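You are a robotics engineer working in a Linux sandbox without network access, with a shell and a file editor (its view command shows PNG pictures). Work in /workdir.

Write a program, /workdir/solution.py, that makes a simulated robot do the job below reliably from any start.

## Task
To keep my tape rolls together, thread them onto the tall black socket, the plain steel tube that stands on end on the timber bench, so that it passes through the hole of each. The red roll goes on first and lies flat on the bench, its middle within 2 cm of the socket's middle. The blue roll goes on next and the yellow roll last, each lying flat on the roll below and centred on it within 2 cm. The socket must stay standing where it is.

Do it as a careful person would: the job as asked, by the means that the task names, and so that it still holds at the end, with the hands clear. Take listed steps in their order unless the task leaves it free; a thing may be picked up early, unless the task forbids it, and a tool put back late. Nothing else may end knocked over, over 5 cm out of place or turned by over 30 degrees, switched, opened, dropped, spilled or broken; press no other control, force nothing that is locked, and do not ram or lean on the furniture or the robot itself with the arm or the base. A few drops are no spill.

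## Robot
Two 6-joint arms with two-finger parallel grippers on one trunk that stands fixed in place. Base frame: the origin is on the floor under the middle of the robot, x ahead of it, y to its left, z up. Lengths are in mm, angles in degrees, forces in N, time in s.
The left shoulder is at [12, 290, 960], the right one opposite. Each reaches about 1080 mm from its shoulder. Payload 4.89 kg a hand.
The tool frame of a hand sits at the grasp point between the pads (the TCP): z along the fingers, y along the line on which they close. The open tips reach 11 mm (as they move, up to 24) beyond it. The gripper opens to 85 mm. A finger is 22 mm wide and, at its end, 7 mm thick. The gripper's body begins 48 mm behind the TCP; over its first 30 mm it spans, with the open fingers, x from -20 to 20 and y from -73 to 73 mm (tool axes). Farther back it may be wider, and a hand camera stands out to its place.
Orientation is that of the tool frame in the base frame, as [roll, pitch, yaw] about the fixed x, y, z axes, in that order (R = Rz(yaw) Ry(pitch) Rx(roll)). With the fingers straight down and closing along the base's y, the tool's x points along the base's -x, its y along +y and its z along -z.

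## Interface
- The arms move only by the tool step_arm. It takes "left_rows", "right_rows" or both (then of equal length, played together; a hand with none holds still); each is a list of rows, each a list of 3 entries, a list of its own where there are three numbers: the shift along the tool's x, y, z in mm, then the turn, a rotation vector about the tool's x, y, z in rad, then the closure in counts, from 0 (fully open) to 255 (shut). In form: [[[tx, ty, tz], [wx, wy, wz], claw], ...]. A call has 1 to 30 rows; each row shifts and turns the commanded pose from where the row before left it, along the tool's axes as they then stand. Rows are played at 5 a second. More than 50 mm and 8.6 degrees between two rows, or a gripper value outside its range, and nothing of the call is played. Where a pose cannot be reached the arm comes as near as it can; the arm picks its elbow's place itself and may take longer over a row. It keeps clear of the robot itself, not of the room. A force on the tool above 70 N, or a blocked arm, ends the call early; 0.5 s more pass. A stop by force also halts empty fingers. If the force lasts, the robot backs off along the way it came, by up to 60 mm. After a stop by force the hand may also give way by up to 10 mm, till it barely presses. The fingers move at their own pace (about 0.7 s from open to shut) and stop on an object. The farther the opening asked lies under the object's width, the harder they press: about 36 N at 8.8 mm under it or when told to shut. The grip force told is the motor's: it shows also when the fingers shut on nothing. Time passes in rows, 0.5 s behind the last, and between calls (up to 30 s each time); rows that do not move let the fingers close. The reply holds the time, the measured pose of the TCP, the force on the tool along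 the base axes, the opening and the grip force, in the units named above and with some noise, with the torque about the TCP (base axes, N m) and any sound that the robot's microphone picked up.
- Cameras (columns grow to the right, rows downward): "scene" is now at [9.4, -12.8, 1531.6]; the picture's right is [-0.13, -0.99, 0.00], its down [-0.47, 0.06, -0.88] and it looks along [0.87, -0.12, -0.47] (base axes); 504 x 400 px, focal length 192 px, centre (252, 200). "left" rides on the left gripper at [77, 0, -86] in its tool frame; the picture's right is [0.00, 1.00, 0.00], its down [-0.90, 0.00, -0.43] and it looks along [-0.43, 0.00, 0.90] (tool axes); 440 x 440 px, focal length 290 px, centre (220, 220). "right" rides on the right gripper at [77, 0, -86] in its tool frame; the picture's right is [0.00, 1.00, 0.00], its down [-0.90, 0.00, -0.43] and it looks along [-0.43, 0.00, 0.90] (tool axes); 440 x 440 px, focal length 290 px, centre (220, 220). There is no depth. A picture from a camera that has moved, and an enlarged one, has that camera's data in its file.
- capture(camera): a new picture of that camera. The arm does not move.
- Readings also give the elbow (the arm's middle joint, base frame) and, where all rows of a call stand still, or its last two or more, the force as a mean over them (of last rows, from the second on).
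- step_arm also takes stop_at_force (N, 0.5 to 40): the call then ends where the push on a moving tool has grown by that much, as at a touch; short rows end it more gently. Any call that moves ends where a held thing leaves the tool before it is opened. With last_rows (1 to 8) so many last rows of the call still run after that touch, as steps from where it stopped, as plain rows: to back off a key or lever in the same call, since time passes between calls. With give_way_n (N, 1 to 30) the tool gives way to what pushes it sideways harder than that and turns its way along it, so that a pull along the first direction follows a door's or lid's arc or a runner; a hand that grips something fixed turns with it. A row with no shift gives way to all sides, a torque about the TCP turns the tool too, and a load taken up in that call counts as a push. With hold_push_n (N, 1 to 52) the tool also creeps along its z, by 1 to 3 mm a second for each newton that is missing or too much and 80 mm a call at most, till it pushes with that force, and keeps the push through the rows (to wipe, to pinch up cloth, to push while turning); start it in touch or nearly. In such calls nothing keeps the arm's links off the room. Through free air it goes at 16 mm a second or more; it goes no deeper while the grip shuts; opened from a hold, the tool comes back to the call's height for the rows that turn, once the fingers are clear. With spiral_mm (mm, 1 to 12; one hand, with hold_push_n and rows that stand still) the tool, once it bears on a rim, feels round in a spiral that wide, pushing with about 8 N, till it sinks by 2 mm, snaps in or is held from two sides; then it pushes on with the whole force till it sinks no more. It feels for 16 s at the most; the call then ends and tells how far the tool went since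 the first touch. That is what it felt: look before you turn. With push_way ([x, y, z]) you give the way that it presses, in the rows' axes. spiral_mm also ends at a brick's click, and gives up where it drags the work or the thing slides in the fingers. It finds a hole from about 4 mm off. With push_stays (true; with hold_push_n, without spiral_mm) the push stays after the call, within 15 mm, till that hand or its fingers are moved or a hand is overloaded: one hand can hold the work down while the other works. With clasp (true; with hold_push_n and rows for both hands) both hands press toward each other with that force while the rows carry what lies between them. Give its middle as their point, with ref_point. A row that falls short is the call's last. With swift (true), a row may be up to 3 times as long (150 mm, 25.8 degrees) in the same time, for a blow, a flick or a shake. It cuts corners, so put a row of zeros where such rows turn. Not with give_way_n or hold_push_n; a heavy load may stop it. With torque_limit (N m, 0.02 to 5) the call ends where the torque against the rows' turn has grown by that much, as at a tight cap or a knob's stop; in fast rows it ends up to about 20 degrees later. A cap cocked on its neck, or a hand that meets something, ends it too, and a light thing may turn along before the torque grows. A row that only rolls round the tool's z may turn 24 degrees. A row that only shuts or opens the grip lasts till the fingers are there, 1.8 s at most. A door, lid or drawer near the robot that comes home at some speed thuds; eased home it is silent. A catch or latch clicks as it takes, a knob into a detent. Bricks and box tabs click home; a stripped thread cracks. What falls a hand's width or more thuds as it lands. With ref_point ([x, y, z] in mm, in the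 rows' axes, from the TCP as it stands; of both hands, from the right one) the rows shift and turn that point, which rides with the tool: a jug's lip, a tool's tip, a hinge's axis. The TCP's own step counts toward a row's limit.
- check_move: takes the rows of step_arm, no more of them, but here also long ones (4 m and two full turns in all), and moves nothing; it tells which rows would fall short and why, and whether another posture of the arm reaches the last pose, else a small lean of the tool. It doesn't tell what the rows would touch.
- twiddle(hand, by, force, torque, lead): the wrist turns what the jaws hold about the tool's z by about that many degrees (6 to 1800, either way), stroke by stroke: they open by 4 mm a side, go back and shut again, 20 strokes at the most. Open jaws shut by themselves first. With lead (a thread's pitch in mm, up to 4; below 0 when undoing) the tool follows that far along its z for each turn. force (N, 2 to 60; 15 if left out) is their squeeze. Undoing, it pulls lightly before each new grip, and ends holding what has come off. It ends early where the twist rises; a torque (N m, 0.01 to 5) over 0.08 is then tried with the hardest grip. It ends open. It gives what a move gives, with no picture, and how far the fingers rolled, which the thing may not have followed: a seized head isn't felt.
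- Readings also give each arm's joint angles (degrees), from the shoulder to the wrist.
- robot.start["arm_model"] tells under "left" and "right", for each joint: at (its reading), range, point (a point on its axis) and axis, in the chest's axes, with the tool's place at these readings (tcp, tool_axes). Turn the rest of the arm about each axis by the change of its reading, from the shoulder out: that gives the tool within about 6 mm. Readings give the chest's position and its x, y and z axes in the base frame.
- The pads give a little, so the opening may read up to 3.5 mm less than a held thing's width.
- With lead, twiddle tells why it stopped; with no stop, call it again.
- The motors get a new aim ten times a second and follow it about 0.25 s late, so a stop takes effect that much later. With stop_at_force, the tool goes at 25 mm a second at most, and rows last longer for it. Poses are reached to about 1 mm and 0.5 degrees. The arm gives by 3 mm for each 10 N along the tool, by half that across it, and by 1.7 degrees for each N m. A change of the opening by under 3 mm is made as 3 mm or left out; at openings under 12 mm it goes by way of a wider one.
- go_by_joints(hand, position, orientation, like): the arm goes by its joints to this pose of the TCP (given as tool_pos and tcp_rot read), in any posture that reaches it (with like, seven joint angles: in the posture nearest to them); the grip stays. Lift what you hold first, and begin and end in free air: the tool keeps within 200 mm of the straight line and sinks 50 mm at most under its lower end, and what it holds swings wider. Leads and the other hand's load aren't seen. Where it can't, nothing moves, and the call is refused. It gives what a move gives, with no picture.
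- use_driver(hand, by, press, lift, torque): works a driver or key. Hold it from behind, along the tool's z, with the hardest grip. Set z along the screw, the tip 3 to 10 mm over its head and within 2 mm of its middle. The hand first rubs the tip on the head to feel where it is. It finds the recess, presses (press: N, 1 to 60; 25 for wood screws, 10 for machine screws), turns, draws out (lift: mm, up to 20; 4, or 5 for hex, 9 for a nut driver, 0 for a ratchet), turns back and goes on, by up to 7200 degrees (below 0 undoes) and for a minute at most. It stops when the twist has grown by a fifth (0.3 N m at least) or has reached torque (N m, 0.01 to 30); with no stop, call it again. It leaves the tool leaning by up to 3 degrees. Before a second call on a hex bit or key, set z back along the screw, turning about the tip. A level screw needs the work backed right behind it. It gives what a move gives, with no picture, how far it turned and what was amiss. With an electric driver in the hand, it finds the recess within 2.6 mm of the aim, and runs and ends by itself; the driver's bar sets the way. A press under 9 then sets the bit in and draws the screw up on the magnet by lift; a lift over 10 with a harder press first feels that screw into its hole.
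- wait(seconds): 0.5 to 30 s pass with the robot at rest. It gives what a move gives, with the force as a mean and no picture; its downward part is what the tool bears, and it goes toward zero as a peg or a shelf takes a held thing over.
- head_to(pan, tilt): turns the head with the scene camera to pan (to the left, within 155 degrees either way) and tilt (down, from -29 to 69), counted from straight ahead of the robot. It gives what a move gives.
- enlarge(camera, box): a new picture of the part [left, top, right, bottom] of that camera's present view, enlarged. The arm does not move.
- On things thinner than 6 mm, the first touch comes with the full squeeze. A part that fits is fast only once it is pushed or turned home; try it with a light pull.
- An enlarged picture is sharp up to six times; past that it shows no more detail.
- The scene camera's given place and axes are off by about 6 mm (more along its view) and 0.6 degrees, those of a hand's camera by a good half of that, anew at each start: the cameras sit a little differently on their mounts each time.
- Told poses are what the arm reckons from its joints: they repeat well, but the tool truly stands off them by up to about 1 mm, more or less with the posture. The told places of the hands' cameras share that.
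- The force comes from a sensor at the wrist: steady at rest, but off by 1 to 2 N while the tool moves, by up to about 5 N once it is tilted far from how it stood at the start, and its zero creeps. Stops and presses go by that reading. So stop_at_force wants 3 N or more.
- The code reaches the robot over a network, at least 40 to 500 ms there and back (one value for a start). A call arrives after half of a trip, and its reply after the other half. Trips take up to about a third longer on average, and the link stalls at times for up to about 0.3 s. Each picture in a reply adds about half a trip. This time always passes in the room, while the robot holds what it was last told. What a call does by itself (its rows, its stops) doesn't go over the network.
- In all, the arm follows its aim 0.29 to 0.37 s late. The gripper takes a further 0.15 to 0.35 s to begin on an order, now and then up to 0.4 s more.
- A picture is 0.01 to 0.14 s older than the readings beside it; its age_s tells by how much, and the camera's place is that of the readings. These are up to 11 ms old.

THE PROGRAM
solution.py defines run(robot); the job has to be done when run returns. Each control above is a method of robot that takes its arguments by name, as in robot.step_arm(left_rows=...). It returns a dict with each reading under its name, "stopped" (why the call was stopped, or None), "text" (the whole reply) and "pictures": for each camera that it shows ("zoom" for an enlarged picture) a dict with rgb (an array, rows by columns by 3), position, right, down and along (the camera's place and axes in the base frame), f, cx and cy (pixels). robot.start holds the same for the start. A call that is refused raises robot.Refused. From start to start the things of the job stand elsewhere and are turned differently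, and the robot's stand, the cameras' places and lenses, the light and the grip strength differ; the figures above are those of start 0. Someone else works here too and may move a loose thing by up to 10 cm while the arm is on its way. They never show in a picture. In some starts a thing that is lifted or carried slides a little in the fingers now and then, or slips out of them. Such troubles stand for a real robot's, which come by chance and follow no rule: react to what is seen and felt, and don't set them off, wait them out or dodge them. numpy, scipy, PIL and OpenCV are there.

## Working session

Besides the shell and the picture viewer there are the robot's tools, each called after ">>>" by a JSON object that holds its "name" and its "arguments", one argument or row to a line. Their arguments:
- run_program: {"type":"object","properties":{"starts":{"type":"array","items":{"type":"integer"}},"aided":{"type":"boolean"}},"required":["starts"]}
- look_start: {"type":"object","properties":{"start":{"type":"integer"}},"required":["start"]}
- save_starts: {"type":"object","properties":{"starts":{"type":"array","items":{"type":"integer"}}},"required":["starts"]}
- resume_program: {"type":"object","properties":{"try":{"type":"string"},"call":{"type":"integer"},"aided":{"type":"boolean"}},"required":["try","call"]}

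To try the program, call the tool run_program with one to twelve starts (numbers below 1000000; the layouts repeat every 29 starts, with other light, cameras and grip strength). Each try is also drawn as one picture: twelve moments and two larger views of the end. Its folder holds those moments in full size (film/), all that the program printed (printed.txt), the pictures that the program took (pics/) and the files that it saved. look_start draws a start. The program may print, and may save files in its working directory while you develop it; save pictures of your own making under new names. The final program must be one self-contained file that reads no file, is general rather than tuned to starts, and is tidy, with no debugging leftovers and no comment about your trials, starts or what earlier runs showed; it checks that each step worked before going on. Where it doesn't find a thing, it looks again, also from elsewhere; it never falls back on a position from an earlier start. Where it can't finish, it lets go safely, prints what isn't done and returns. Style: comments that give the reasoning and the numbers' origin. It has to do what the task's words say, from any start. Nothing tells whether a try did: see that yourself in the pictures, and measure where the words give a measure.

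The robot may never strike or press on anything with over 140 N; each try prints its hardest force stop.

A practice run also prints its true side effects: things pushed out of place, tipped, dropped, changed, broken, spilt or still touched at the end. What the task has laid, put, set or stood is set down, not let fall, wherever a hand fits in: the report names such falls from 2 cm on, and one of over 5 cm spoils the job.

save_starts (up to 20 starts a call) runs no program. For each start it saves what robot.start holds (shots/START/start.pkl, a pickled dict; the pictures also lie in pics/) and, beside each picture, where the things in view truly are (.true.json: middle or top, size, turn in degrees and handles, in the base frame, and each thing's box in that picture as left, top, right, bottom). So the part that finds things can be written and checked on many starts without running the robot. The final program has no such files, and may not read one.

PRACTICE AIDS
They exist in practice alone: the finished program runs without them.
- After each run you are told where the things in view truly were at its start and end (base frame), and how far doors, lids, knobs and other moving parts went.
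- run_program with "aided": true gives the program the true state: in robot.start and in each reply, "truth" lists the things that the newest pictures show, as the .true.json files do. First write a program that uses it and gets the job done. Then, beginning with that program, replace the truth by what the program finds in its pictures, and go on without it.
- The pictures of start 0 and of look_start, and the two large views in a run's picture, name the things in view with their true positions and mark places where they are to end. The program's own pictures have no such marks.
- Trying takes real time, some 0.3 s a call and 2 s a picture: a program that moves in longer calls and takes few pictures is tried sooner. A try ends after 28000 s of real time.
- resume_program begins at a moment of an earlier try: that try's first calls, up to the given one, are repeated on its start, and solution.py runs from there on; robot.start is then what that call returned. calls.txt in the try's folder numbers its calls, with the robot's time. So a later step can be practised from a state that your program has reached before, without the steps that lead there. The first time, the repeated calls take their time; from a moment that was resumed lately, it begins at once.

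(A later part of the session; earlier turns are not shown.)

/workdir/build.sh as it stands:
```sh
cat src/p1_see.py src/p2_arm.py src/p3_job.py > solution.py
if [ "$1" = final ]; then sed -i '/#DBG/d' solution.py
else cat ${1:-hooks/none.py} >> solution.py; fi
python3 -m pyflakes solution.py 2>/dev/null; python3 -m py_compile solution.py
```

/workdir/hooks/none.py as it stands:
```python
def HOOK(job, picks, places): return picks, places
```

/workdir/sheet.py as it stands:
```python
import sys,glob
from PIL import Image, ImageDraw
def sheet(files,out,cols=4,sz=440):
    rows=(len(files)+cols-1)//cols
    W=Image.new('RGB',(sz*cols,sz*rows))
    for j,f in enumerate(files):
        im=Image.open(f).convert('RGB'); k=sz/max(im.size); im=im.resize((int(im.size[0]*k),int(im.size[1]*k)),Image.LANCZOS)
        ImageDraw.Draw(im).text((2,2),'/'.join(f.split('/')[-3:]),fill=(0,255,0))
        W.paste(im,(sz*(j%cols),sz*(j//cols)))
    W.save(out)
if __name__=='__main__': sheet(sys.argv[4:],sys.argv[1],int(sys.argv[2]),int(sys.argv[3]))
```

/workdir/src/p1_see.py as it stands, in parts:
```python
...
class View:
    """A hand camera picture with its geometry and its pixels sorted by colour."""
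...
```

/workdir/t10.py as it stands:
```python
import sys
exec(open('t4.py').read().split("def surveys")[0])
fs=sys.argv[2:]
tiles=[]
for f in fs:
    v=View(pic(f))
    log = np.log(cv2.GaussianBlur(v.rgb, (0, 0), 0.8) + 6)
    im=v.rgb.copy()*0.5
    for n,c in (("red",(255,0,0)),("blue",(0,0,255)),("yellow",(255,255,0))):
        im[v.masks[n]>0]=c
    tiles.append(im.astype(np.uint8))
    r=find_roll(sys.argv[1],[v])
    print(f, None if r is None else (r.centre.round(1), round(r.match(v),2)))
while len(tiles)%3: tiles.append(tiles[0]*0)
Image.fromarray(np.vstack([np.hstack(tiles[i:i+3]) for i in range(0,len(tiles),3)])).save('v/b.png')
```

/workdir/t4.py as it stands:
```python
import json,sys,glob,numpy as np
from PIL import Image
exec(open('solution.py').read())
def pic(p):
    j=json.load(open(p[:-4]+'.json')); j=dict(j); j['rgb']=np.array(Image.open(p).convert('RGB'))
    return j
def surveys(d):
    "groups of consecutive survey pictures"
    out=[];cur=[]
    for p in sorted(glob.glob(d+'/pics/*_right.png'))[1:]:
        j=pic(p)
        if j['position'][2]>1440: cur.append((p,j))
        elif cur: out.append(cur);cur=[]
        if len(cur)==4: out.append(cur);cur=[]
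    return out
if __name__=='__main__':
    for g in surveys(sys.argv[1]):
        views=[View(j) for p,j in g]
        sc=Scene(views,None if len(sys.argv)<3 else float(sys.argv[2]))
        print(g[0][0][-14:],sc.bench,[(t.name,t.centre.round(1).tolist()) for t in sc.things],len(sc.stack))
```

>>> {"name": "run_program", "arguments": {
  "starts": [1,2,7,9,12,20]
}}

```text
start 1: the program ran to its end; ended at 358 s after 159 calls; force stops 0; side effects: none; picture: runs/016_start1/film.png
truly, at the start (base frame, mm): tape roll middle [718.0, 197.0, 1080.0], turned -107.0 degrees; tape roll middle [848.0, -126.0, 1080.0], turned -100.0 degrees; tape roll middle [687.0, 74.0, 1080.0], turned 40.0 degrees; impact socket middle [856.0, -1.0, 1107.0], turned -90.0 degrees; shop rag middle [694.0, -200.0, 1071.0], its own corners [[641.0, -101.0, 1071.0], [649.0, -300.0, 1071.0], [654.0, -302.0, 1073.0], [642.0, -104.0, 1074.0]], 52% lying open
truly, at the end (base frame, mm): tape roll middle [853.0, -1.0, 1080.0], turned 113.0 degrees; tape roll middle [854.0, -2.0, 1099.0], turned 46.0 degrees; tape roll middle [852.0, -1.0, 1118.0], turned 154.0 degrees; impact socket middle [856.0, -1.0, 1107.0], turned -90.0 degrees; shop rag middle [694.0, -200.0, 1071.0], its own corners [[641.0, -101.0, 1071.0], [649.0, -300.0, 1071.0], [654.0, -302.0, 1073.0], [642.0, -104.0, 1074.0]], 52% lying open; hardware pack middle [770.0, -400.0, 1125.0], turned -76.0 degrees; screwdriver middle [680.0, 790.0, 1084.0], turned -90.0 degrees; funnel middle [720.0, 600.0, 1140.0], turned -90.0 degrees; flashlight middle [732.0, 720.0, 1088.0], turned -90.0 degrees
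truly, parts that move: tackle box lid latch turns from 0 (shut) to 70 (open) degrees: 0 at the start, 0 to 0 on the way, 0 at the end; tackle box top drawer slides from 0 (shut) to 134 (open) mm: 0 at the start, 0 to 0 on the way, 0 at the end; tackle box second drawer slides from 0 (shut) to 134 (open) mm: 0 at the start, 0 to 0 on the way, 0 at the end; tackle box bottom drawer slides from 0 (shut) to 134 (open) mm: 0 at the start, 0 to 0 on the way, 0 at the end; black tool case lid turns from 0 (shut) to 105 (open) degrees: -0 at the start, -0 to -0 on the way, -0 at the end
the red roll slipped out of the fingers
staged drop 53 mm short
staged drop 38 mm short
staged drop 35 mm short
Done: the red, blue and yellow rolls lie on the socket in that order.

start 2: the program ran to its end; ended at 443 s after 191 calls; force stops 0; side effects: none; picture: runs/016_start2/film.png
truly, at the start (base frame, mm): tape roll middle [716.0, 151.0, 1080.0], turned -140.0 degrees; timber bench middle part top [810.0, 490.0, 1070.0], turned -90.0 degrees; tape roll middle [763.0, -186.0, 1079.0], turned 156.0 degrees; tape roll middle [644.0, -63.0, 1080.0], turned 97.0 degrees; impact socket middle [799.0, -58.0, 1107.0], turned -90.0 degrees; funnel middle [670.0, 550.0, 1140.0], turned -90.0 degrees; screwdriver middle [630.0, 740.0, 1084.0], turned -90.0 degrees; flashlight middle [682.0, 670.0, 1088.0], turned -90.0 degrees; wax tin middle [680.0, 420.0, 1135.0], turned -90.0 degrees; shop rag middle [644.0, -250.0, 1071.0], its own corners [[591.0, -151.0, 1071.0], [599.0, -350.0, 1071.0], [604.0, -352.0, 1073.0], [592.0, -154.0, 1074.0]], 52% lying open; tackle box lid latch middle [783.0, 550.0, 1295.0], turned to 0.0 degrees (shut 0.0, open 70.0)
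truly, at the end (base frame, mm): tape roll middle [797.0, -58.0, 1080.0], turned 176.0 degrees; timber bench middle part top [810.0, 490.0, 1070.0], turned -90.0 degrees; tape roll middle [704.0, -107.0, 1110.0], turned -16.0 degrees; tape roll middle [644.0, -63.0, 1080.0], turned 97.0 degrees; impact socket middle [799.0, -58.0, 1107.0], turned -90.0 degrees; polish tin middle [670.0, 260.0, 1130.0], turned -90.0 degrees; wax tin middle [680.0, 420.0, 1135.0], turned -90.0 degrees; screwdriver middle [630.0, -770.0, 1085.0], turned -90.0 degrees; funnel middle [670.0, 550.0, 1140.0], turned -90.0 degrees; tackle box top drawer middle [840.0, 550.0, 1222.0], slid to 0.0 (shut 0.0, open 134.0)
truly, parts that move: tackle box lid latch turns from 0 (shut) to 70 (open) degrees: 0 at the start, 0 to 0 on the way, 0 at the end; tackle box top drawer slides from 0 (shut) to 134 (open) mm: 0 at the start, 0 to 0 on the way, 0 at the end; tackle box second drawer slides from 0 (shut) to 134 (open) mm: 0 at the start, 0 to 0 on the way, 0 at the end; tackle box bottom drawer slides from 0 (shut) to 134 (open) mm: 0 at the start, 0 to 0 on the way, 0 at the end; black tool case lid turns from 0 (shut) to 105 (open) degrees: -0 at the start, -0 to -0 on the way, -0 at the end
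staged drop 51 mm short
staged drop 47 mm short
the blue roll is not where it was
not found: blue
not found: blue
Not done: these rolls were not seen on the socket: blue, yellow

start 7: the program ran to its end; ended at 596 s after 274 calls; force stops 0; side effects: none; picture: runs/016_start7/film.png
truly, at the start (base frame, mm): tape roll middle [680.0, 150.0, 1080.0], turned -90.0 degrees; timber bench middle part top [810.0, 540.0, 1070.0], turned -90.0 degrees; tape roll middle [751.0, -214.0, 1080.0], turned 169.0 degrees; tape roll middle [626.0, -41.0, 1080.0], turned 157.0 degrees; impact socket middle [831.0, -30.0, 1107.0], turned -90.0 degrees; funnel middle [670.0, 600.0, 1140.0], turned -90.0 degrees; wax tin middle [680.0, 470.0, 1135.0], turned -90.0 degrees; flashlight middle [683.0, 720.0, 1088.0], turned -90.0 degrees; screwdriver middle [630.0, 790.0, 1084.0], turned -90.0 degrees; tackle box lid latch middle [783.0, 600.0, 1295.0], turned to 0.0 degrees (shut 0.0, open 70.0); shop rag middle [644.0, -200.0, 1071.0], its own corners [[591.0, -101.0, 1071.0], [599.0, -300.0, 1071.0], [604.0, -302.0, 1073.0], [592.0, -104.0, 1074.0]], 52% lying open
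truly, at the end (base frame, mm): tape roll middle [830.0, -30.0, 1080.0], turned -99.0 degrees; tape roll middle [830.0, -30.0, 1099.0], turned 155.0 degrees; tape roll middle [828.0, -30.0, 1118.0], turned 160.0 degrees; impact socket middle [831.0, -30.0, 1107.0], turned -90.0 degrees; polish tin middle [670.0, 310.0, 1130.0], turned -90.0 degrees; wax tin middle [680.0, 470.0, 1135.0], turned -90.0 degrees; screwdriver middle [630.0, -720.0, 1085.0], turned -90.0 degrees; funnel middle [670.0, 600.0, 1140.0], turned -90.0 degrees; screwdriver middle [630.0, -980.0, 1085.0], turned -90.0 degrees; black chest third drawer middle [798.0, -840.0, 1305.0], slid to 0.0 (shut 0.0, open 213.0); black chest fourth drawer middle [801.0, -840.0, 1377.0], slid to 0.0 (shut 0.0, open 213.0)
truly, parts that move: tackle box lid latch turns from 0 (shut) to 70 (open) degrees: 0 at the start, 0 to 0 on the way, 0 at the end; black chest third drawer slides from 0 (shut) to 213 (open) mm: 0 at the start, 0 to 0 on the way, 0 at the end; black chest fourth drawer slides from 0 (shut) to 213 (open) mm: 0 at the start, 0 to 0 on the way, 0 at the end; black tool case lid turns from 0 (shut) to 105 (open) degrees: -0 at the start, -0 to -0 on the way, -0 at the end
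staged drop 58 mm short
the red roll is not where it was
the red roll is not where it was
the red roll is not where it was
the red roll is not where it was
the red roll is not where it was
staged drop 86 mm short
staged drop 53 mm short
the yellow roll hangs askew in the fingers
Done: the red, blue and yellow rolls lie on the socket in that order.

start 9: the program ran to its end; ended at 297 s after 145 calls; force stops 0; side effects: tape roll was let fall 5 cm into its place; picture: runs/016_start9/film.png
truly, at the start (base frame, mm): tape roll middle [714.0, 183.0, 1080.0], turned 121.0 degrees; tape roll middle [770.0, -120.0, 1080.0], turned -90.0 degrees; tape roll middle [662.0, 38.0, 1080.0], turned 111.0 degrees; impact socket middle [880.0, -2.0, 1107.0], turned -90.0 degrees; shop rag middle [644.0, -200.0, 1071.0], its own corners [[591.0, -101.0, 1071.0], [599.0, -300.0, 1071.0], [604.0, -302.0, 1073.0], [592.0, -104.0, 1074.0]], 52% lying open; polish tin middle [670.0, 310.0, 1130.0], turned -90.0 degrees
truly, at the end (base frame, mm): tape roll middle [883.0, 4.0, 1080.0], turned -56.0 degrees; tape roll middle [880.0, -2.0, 1099.0], turned 12.0 degrees; tape roll middle [878.0, -1.0, 1118.0], turned 14.0 degrees; impact socket middle [880.0, -2.0, 1107.0], turned -90.0 degrees; shop rag middle [644.0, -200.0, 1071.0], its own corners [[591.0, -101.0, 1071.0], [599.0, -300.0, 1071.0], [604.0, -302.0, 1073.0], [592.0, -104.0, 1074.0]], 52% lying open; hardware pack middle [720.0, -400.0, 1125.0], turned -76.0 degrees; screwdriver middle [630.0, 790.0, 1084.0], turned -90.0 degrees; funnel middle [670.0, 600.0, 1140.0], turned -90.0 degrees; flashlight middle [683.0, 720.0, 1088.0], turned -90.0 degrees; tackle box lid latch middle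 [783.0, 600.0, 1295.0], turned to 0.0 degrees (shut 0.0, open 70.0); wax tin middle [680.0, 470.0, 1135.0], turned -90.0 degrees; clamp middle [900.0, -335.0, 1195.0], turned -90.0 degrees
truly, parts that move: tackle box lid latch turns from 0 (shut) to 70 (open) degrees: 0 at the start, 0 to 0 on the way, 0 at the end; tackle box top drawer slides from 0 (shut) to 134 (open) mm: 0 at the start, 0 to 0 on the way, 0 at the end; tackle box second drawer slides from 0 (shut) to 134 (open) mm: 0 at the start, 0 to 0 on the way, 0 at the end; tackle box bottom drawer slides from 0 (shut) to 134 (open) mm: 0 at the start, 0 to 0 on the way, 0 at the end; black tool case lid turns from 0 (shut) to 105 (open) degrees: -0 at the start, -0 to -0 on the way, -0 at the end
staged drop 19 mm short
staged drop 29 mm short
staged drop 13 mm short
Done: the red, blue and yellow rolls lie on the socket in that order.

start 12: the program ran to its end; ended at 349 s after 160 calls; force stops 0; side effects: tape roll was dropped, not set down; tape roll was let fall 10 cm into its place; picture: runs/016_start12/film.png
truly, at the start (base frame, mm): tape roll middle [746.0, 160.0, 1080.0], turned 10.0 degrees; tape roll middle [770.0, -170.0, 1080.0], turned -90.0 degrees; tape roll middle [663.0, -75.0, 1080.0], turned -111.0 degrees; impact socket middle [865.0, -52.0, 1107.0], turned -90.0 degrees; shop rag middle [644.0, -250.0, 1071.0], its own corners [[591.0, -151.0, 1071.0], [599.0, -350.0, 1071.0], [604.0, -352.0, 1073.0], [592.0, -154.0, 1074.0]], 52% lying open; polish tin middle [670.0, 260.0, 1130.0], turned -90.0 degrees
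truly, at the end (base frame, mm): tape roll middle [860.0, -52.0, 1080.0], turned 1.0 degrees; tape roll middle [862.0, -52.0, 1099.0], turned -87.0 degrees; tape roll middle [863.0, -52.0, 1118.0], turned -126.0 degrees; impact socket middle [865.0, -52.0, 1107.0], turned -90.0 degrees; shop rag middle [644.0, -250.0, 1071.0], its own corners [[591.0, -151.0, 1071.0], [599.0, -350.0, 1071.0], [604.0, -352.0, 1073.0], [592.0, -154.0, 1074.0]], 52% lying open; hardware pack middle [720.0, -450.0, 1125.0], turned -76.0 degrees; flashlight middle [683.0, 670.0, 1088.0], turned -90.0 degrees; funnel middle [670.0, 550.0, 1140.0], turned -90.0 degrees; tackle box lid latch middle [783.0, 550.0, 1295.0], turned to 0.0 degrees (shut 0.0, open 70.0); clamp middle [900.0, -385.0, 1195.0], turned -90.0 degrees
truly, parts that move: tackle box lid latch turns from 0 (shut) to 70 (open) degrees: 0 at the start, 0 to 0 on the way, 0 at the end; tackle box second drawer slides from 0 (shut) to 134 (open) mm: 0 at the start, 0 to 0 on the way, 0 at the end; tackle box top drawer slides from 0 (shut) to 134 (open) mm: 0 at the start, 0 to 0 on the way, 0 at the end; tackle box bottom drawer slides from 0 (shut) to 134 (open) mm: 0 at the start, 0 to 0 on the way, 0 at the end; tackle box lid turns from 0 (shut) to 95 (open) degrees: -0 at the start, -0 to -0 on the way, -0 at the end; black tool case lid turns from 0 (shut) to 105 (open) degrees: -0 at the start, -0 to -0 on the way, -0 at the end
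staged drop 62 mm short
staged drop 72 mm short
the blue roll hangs askew in the fingers
staged drop 78 mm short
Done: the red, blue and yellow rolls lie on the socket in that order.

start 20: the program ran to its end; ended at 405 s after 218 calls; force stops 0; side effects: none; picture: runs/016_start20/film.png
truly, at the start (base frame, mm): tape roll middle [681.0, 195.0, 1080.0], turned 83.0 degrees; tape roll middle [755.0, -165.0, 1080.0], turned 83.0 degrees; tape roll middle [628.0, 26.0, 1079.0], turned 105.0 degrees; impact socket middle [870.0, 8.0, 1107.0], turned -90.0 degrees; shop rag middle [644.0, -200.0, 1071.0], its own corners [[591.0, -101.0, 1071.0], [599.0, -300.0, 1071.0], [604.0, -302.0, 1073.0], [592.0, -104.0, 1074.0]], 52% lying open; polish tin middle [670.0, 310.0, 1130.0], turned -90.0 degrees
truly, at the end (base frame, mm): tape roll middle [868.0, 8.0, 1080.0], turned 73.0 degrees; tape roll middle [870.0, 10.0, 1099.0], turned 140.0 degrees; tape roll middle [868.0, 9.0, 1118.0], turned 127.0 degrees; impact socket middle [871.0, 9.0, 1107.0], turned -90.0 degrees; polish tin middle [670.0, 310.0, 1130.0], turned -90.0 degrees; wax tin middle [680.0, 470.0, 1135.0], turned -90.0 degrees; screwdriver middle [630.0, -720.0, 1085.0], turned -90.0 degrees; funnel middle [670.0, 600.0, 1140.0], turned -90.0 degrees; screwdriver middle [630.0, -980.0, 1085.0], turned -90.0 degrees; black chest third drawer middle [798.0, -840.0, 1305.0], slid to 0.0 (shut 0.0, open 213.0); black chest fourth drawer middle [801.0, -840.0, 1377.0], slid to 0.0 (shut 0.0, open 213.0)
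truly, parts that move: tackle box lid latch turns from 0 (shut) to 70 (open) degrees: 0 at the start, 0 to 0 on the way, 0 at the end; tackle box second drawer slides from 0 (shut) to 134 (open) mm: 0 at the start, 0 to 0 on the way, 0 at the end; tackle box top drawer slides from 0 (shut) to 134 (open) mm: 0 at the start, 0 to 0 on the way, 0 at the end; tackle box bottom drawer slides from 0 (shut) to 134 (open) mm: 0 at the start, 0 to 0 on the way, 0 at the end; black tool case lid turns from 0 (shut) to 105 (open) degrees: -0 at the start, -0 to -0 on the way, -0 at the end; black chest third drawer slides from 0 (shut) to 213 (open) mm: 0 at the start, 0 to 0 on the way, 0 at the end; black chest fourth drawer slides from 0 (shut) to 213 (open) mm: 0 at the start, 0 to 0 on the way, 0 at the end
staged drop 74 mm short
staged drop 11 mm short
staged drop 55 mm short
not found: red, blue
the yellow roll is not where it was
Done: the red, blue and yellow rolls lie on the socket in that order.
```

```bash
cd /workdir; for d in runs/016_start{2,7,20,12}; do echo == $d; grep -v "travel\|   top\|mount" $d/dbg.txt | sed 's/the commanded pose is now the measured one//; s/: the held thing left the tool;//; s/^   plan \([a-z]*\).*/   plan \1/; s/\.[0-9]\([],]\)/\1/g' | cut -c1-170 | uniq > v/$(basename $d).txt; done; sed -n '/STAGE 4/,$p' v/016_start2.txt | head -12; echo; sed -n '/STAGE 5[78]/,/STAGE 8/p' v/016_start7.txt | head -32; echo; sed -n '/STAGE 5/,$p' v/016_start20.txt | head -30; echo; grep -A2 -m1 STAGE v/016_start12.txt
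```

```text
== runs/016_start2
== runs/016_start7
== runs/016_start20
== runs/016_start12
STAGE 47.2
TROUBLE staged drop 47 mm short 155.7 [779, -104, 1193]
   scene 1070.7 [('yellow', [642, -62, 1080]), ('red', [796, -56, 1079]), ('socket', [793, -58, 1108])] 1
   scene 1070.7 [('yellow', [642, -62, 1080]), ('red', [796, -56, 1079]), ('socket', [793, -56, 1108])] 1
   scene 1070.7 [('yellow', [643, -63, 1080]), ('red', [796, -57, 1079]), ('socket', [793, -58, 1108])] 1
   scene 1070.7 [('blue', [720, -91, 1084]), ('yellow', [643, -63, 1080]), ('red', [796, -57, 1079]), ('socket', [793, -58, 1108])] 1
   plan blue
TROUBLE the blue roll is not where it was 256.2 [716, -91, 1193]
   scene 1070.7 [('yellow', [644, -64, 1080]), ('red', [797, -59, 1079]), ('socket', [796, -59, 1108])] 1
   scene 1070.7 [('yellow', [644, -64, 1080]), ('red', [797, -59, 1079]), ('socket', [795, -59, 1108])] 1
   scene 1070.7 [('yellow', [643, -64, 1081]), ('red', [796, -58, 1080]), ('socket', [794, -59, 1108])] 1
   scene 1070.7 [('yellow', [643, -63, 1081]), ('red', [796, -57, 1080]), ('socket', [794, -58, 1108])] 1

STAGE 58.5
TROUBLE staged drop 58 mm short 49.9 [789, 14, 1192]
   scene 1070.3 [('red', [794, 17, 1080]), ('blue', [750, -215, 1080]), ('yellow', [626, -42, 1079]), ('socket', [828, -29, 1107])] 0
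   plan red
   see red [794, 18, 1079] 0.9 1.0
   see red [794, 18, 1079] 1.1 1.0
   grip 79.9 34.0 [792, 20, 1088]
TROUBLE the red roll is not where it was 85.1 [792, 20, 1088]
   scene 1070.3 [('red', [794, 17, 1078]), ('blue', [750, -215, 1080]), ('yellow', [626, -42, 1079]), ('socket', [829, -29, 1107])] 0
   plan red
   see red [794, 18, 1079] 0.9 1.0
   grip 79.9 34.0 [791, 19, 1087]
TROUBLE the red roll is not where it was 125.3 [791, 19, 1087]
   scene 1070.3 [('red', [794, 16, 1079]), ('blue', [751, -215, 1080]), ('yellow', [626, -42, 1079]), ('socket', [829, -30, 1107])] 0
   plan red
   see red [794, 17, 1079] 1.2 1.0
   see red [794, 17, 1079] 1.0 1.0
   grip 79.9 33.3 [791, 20, 1088]
TROUBLE the red roll is not where it was 166.0 [791, 20, 1088]
   scene 1070.3 [('red', [794, 16, 1079]), ('blue', [750, -215, 1080]), ('yellow', [626, -42, 1079]), ('socket', [829, -30, 1107])] 0
   plan red
   see red [794, 17, 1079] 0.7 1.0
   see red [794, 17, 1079] 1.2 1.0
   grip 79.9 33.8 [792, 19, 1087]
TROUBLE the red roll is not where it was 206.1 [792, 19, 1087]
   scene 1070.3 [('red', [794, 16, 1079]), ('blue', [750, -215, 1079]), ('yellow', [626, -42, 1079]), ('socket', [825, -30, 1107])] 0
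   plan red
   see red [794, 17, 1079] 1.0 1.0
   see red [795, 18, 1078] 0.8 1.0
   grip 79.9 33.7 [792, 20, 1088]
TROUBLE the red roll is not where it was 246.6 [792, 20, 1088]
   scene 1070.3 [('red', [795, 17, 1079]), ('blue', [750, -215, 1080]), ('yellow', [626, -42, 1079]), ('socket', [829, -30, 1107])] 0

STAGE 55.3
TROUBLE staged drop 55 mm short 202.3 [810, 10, 1193]
   scene 1071.7 [('yellow', [814, 22, 1103]), ('socket', [868, 6, 1109])] 0
   scene 1071.7 [('yellow', [814, 23, 1102]), ('socket', [865, 7, 1109])] 0
   scene 1071.7 [('yellow', [813, 23, 1103]), ('socket', [864, 7, 1109])] 0
   scene 1071.7 [('yellow', [811, 24, 1101]), ('red', [863, 7, 1081]), ('blue', [869, 8, 1096]), ('socket', [863, 7, 1109])] 2
   plan yellow
   see yellow [814, 24, 1106] 23.0 0.8
   see yellow [813, 25, 1101] 2.2 0.7
   grip 80.4 35.7 [809, 25, 1110]
   see yellow [814, 25, 1101] 0.4 0.7
   see yellow [865, 8, 1185] 1.6 0.7
TROUBLE the yellow roll is not where it was 318.9 [860, 7, 1193]
   aside [810, 170, 1081] 131.6 33.9
   down True [808, 168, 1109] 12.0
   down True [807, 168, 1105] 13.9
   down True [807, 168, 1101] 9.8
   down True [807, 168, 1098] 6.4
   scene 1071.7 [('yellow', [810, 171, 1079]), ('red', [863, 8, 1081]), ('blue', [869, 9, 1097]), ('socket', [863, 8, 1109])] 2
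   plan yellow
   see yellow [812, 171, 1079] 1.5 1.0
   see yellow [812, 172, 1079] 0.3 1.0
   grip 79.6 35.8 [810, 169, 1088]
   see yellow [812, 171, 1079] 0.6 1.0
   see yellow [862, 8, 1185] 0.7 1.0
   see yellow [868, 8, 1185] 0.7 1.0
   down True [863, 8, 1126] -1.9
   scene 1071.7 [('red', [862, 8, 1081]), ('blue', [862, 8, 1100]), ('yellow', [867, 7, 1117]), ('socket', [862, 8, 1109])] 3

STAGE 61.7
TROUBLE staged drop 62 mm short 62.6 [859, -50, 1191]
   scene 1070.5 [('blue', [770, -168, 1078]), ('yellow', [662, -73, 1080]), ('red', [857, -50, 1079]), ('socket', [858, -50, 1108])] 1
```

```bash
cd /workdir && cat > at.py <<'E'
import sys,re,glob
def pics_after(d,t,n=1,back=0):
    calls=[l.split() for l in open(d+'/calls.txt')]
    caps=[(int(c[0]),float(c[1])) for c in calls if c[3]=='capture']
    i=next((k for k,c in enumerate(caps) if c[1]>=t),len(caps))-back
    return [glob.glob(f'{d}/pics/{c[0]:03d}_*.png')[0] for c in caps[i:i+n]]
if __name__=='__main__': print(*pics_after(sys.argv[1],float(sys.argv[2]),int(sys.argv[3]),int(sys.argv[4]) if len(sys.argv)>4 else 0))
E
python3 sheet.py v/a.png 3 440 $(python3 at.py runs/016_start2 156 3 | cut -d' ' -f2,3) $(python3 at.py runs/016_start7 84 1) $(python3 at.py runs/016_start20 203 3| cut -d' ' -f2,3) $(python3 at.py runs/016_start20 318 1)
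```

```text
Traceback (most recent call last):
  File "/workdir/at.py", line 7, in <module>
    if __name__=='__main__': print(*pics_after(sys.argv[1],float(sys.argv[2]),int(sys.argv[3]),int(sys.argv[4]) if len(sys.argv)>4 else 0))
                                    ~~~~~~~~~~^^^^^^^^^^^^^^^^^^^^^^^^^^^^^^^^^^^^^^^^^^^^^^^^^^^^^^^^^^^^^^^^^^^^^^^^^^^^^^^^^^^^^^^^^^^^
  File "/workdir/at.py", line 6, in pics_after
    return [glob.glob(f'{d}/pics/{c[0]:03d}_*.png')[0] for c in caps[i:i+n]]
            ~~~~~~~~~~~~~~~~~~~~~~~~~~~~~~~~~~~~~~~^^^
IndexError: list index out of range
Traceback (most recent call last):
  File "/workdir/at.py", line 7, in <module>
    if __name__=='__main__': print(*pics_after(sys.argv[1],float(sys.argv[2]),int(sys.argv[3]),int(sys.argv[4]) if len(sys.argv)>4 else 0))
                                    ~~~~~~~~~~^^^^^^^^^^^^^^^^^^^^^^^^^^^^^^^^^^^^^^^^^^^^^^^^^^^^^^^^^^^^^^^^^^^^^^^^^^^^^^^^^^^^^^^^^^^^
  File "/workdir/at.py", line 6, in pics_after
    return [glob.glob(f'{d}/pics/{c[0]:03d}_*.png')[0] for c in caps[i:i+n]]
            ~~~~~~~~~~~~~~~~~~~~~~~~~~~~~~~~~~~~~~~^^^
IndexError: list index out of range
Traceback (most recent call last):
  File "/workdir/at.py", line 7, in <module>
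    if __name__=='__main__': print(*pics_after(sys.argv[1],float(sys.argv[2]),int(sys.argv[3]),int(sys.argv[4]) if len(sys.argv)>4 else 0))
                                    ~~~~~~~~~~^^^^^^^^^^^^^^^^^^^^^^^^^^^^^^^^^^^^^^^^^^^^^^^^^^^^^^^^^^^^^^^^^^^^^^^^^^^^^^^^^^^^^^^^^^^^
  File "/workdir/at.py", line 6, in pics_after
    return [glob.glob(f'{d}/pics/{c[0]:03d}_*.png')[0] for c in caps[i:i+n]]
            ~~~~~~~~~~~~~~~~~~~~~~~~~~~~~~~~~~~~~~~^^^
IndexError: list index out of range
```

View /workdir/v/a.png

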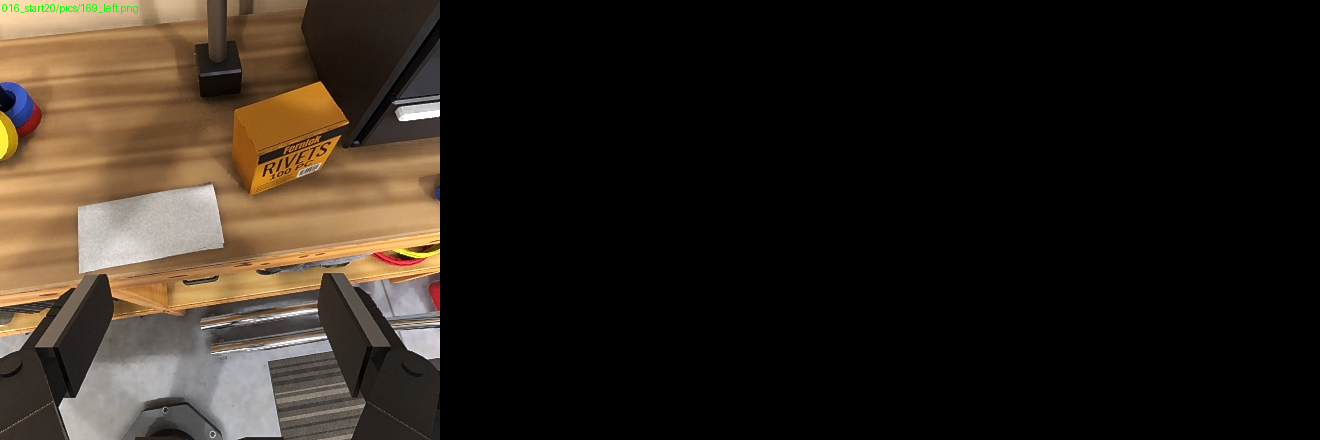

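```bash
cd /workdir && cat > at.py <<'E'
import sys,re,glob
def pics_after(d,t,n=1,back=0):
    calls=[l.split() for l in open(d+'/calls.txt')]
    caps=[float(c[1]) for c in calls if c[3]=='capture']
    P=[p for p in sorted(glob.glob(d+'/pics/*.png')) if '/000_' not in p]
    assert len(P)==len(caps),(len(P),len(caps))
    i=next((k for k,c in enumerate(caps) if c>=t),len(caps))-back
    return P[i:i+n]
if __name__=='__main__': print(*pics_after(sys.argv[1],float(sys.argv[2]),int(sys.argv[3]),int(sys.argv[4]) if len(sys.argv)>4 else 0))
E
python3 sheet.py v/a.png 3 440 $(python3 at.py runs/016_start2 156 3 | cut -d' ' -f2,3) $(python3 at.py runs/016_start7 86 1 1) $(python3 at.py runs/016_start20 203 3| cut -d' ' -f2,3) $(python3 at.py runs/016_start20 319.5 1 1)
```

```text
(no output)
```

View /workdir/v/a.png

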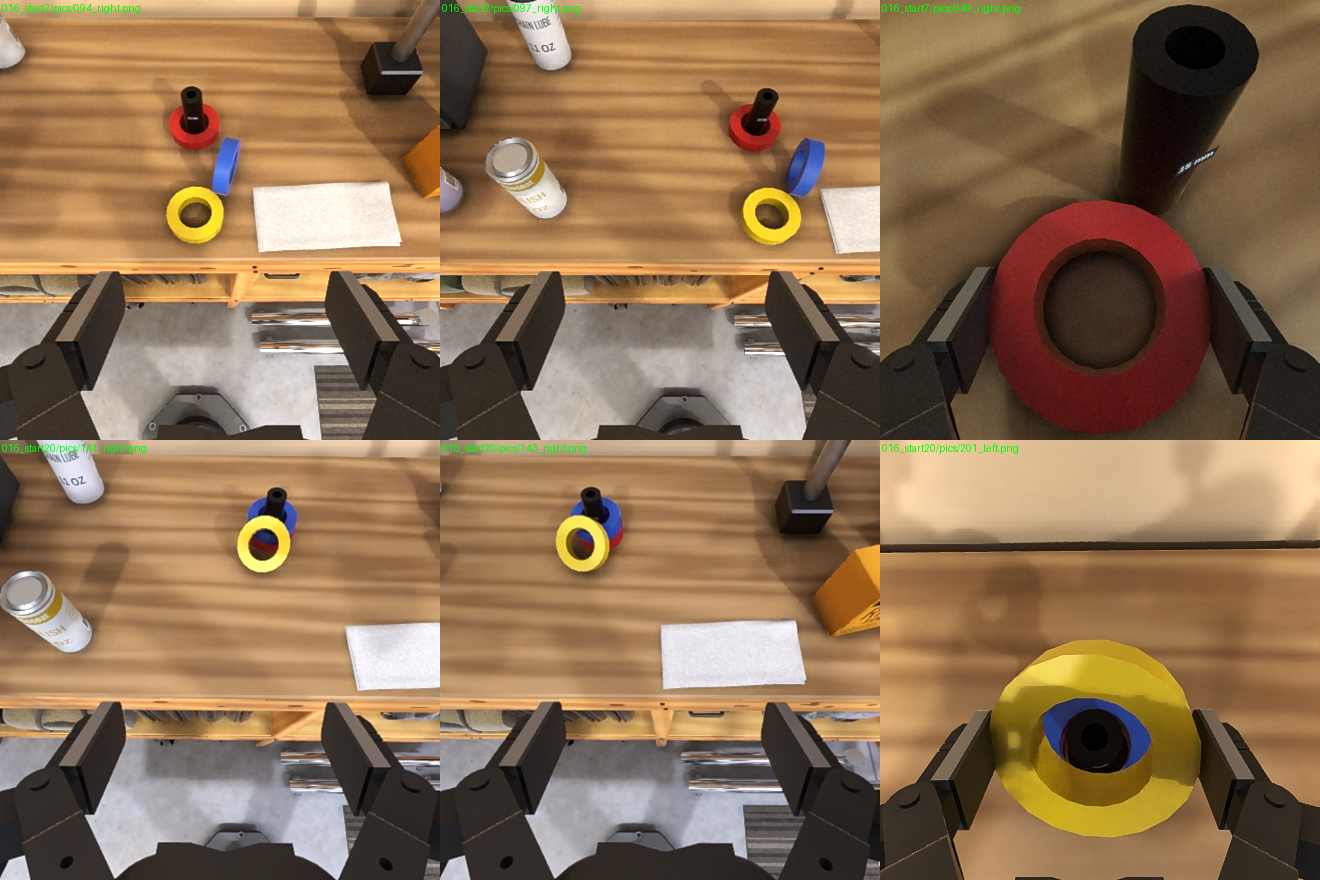

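```bash
cd /workdir && sh build.sh && python3 t10.py red runs/016_start7/pics/049_right.png $(python3 at.py runs/016_start7 86 2 3) && python3 - <<'E'
exec(open('t4.py').read().split("def surveys")[0])
v=View(pic('runs/016_start7/pics/049_right.png'))
log = np.log(cv2.GaussianBlur(v.rgb, (0, 0), 0.8) + 6)
a, b, light = log[..., 0] - log[..., 1], log[..., 1] - log[..., 2], log.max(2)
brown = (a > 0.08) & (a < 0.6) & (b > 0.2) & (b < 0.9) & (light > np.log(60))
print(brown.mean(),[np.median(c[brown]).round(2) for c in (a,b,light)])
for n,(y,x) in dict(red=(400,220),red2=(220,220),red3=(300,135),wood=(100,100),wood2=(400,60),hole=(310,220),sock=(130,310)).items(): print(n,v.rgb[y,x],a[y,x].round(2),b[y,x].round(2))
E
```

```text
runs/016_start7/pics/049_right.png None
runs/016_start7/pics/041_right.png (array([ 792.2,   18.5, 1089.5]), np.float64(0.98))
runs/016_start7/pics/043_right.png (array([ 791.9,   18.7, 1087. ]), np.float64(0.98))
0.5927892561983471 [np.float32(0.21), np.float32(0.38), np.float32(4.85)]
red [87. 23. 18.] 1.2 0.13
red2 [153.  44.  39.] 1.12 0.1
red3 [112.  31.  26.] 1.17 0.11
wood [102.  77.  47.] 0.26 0.42
wood2 [38. 35. 28.] 0.08 0.2
hole [63. 44. 34.] 0.31 0.23
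sock [18. 12.  9.] 0.31 0.17
```

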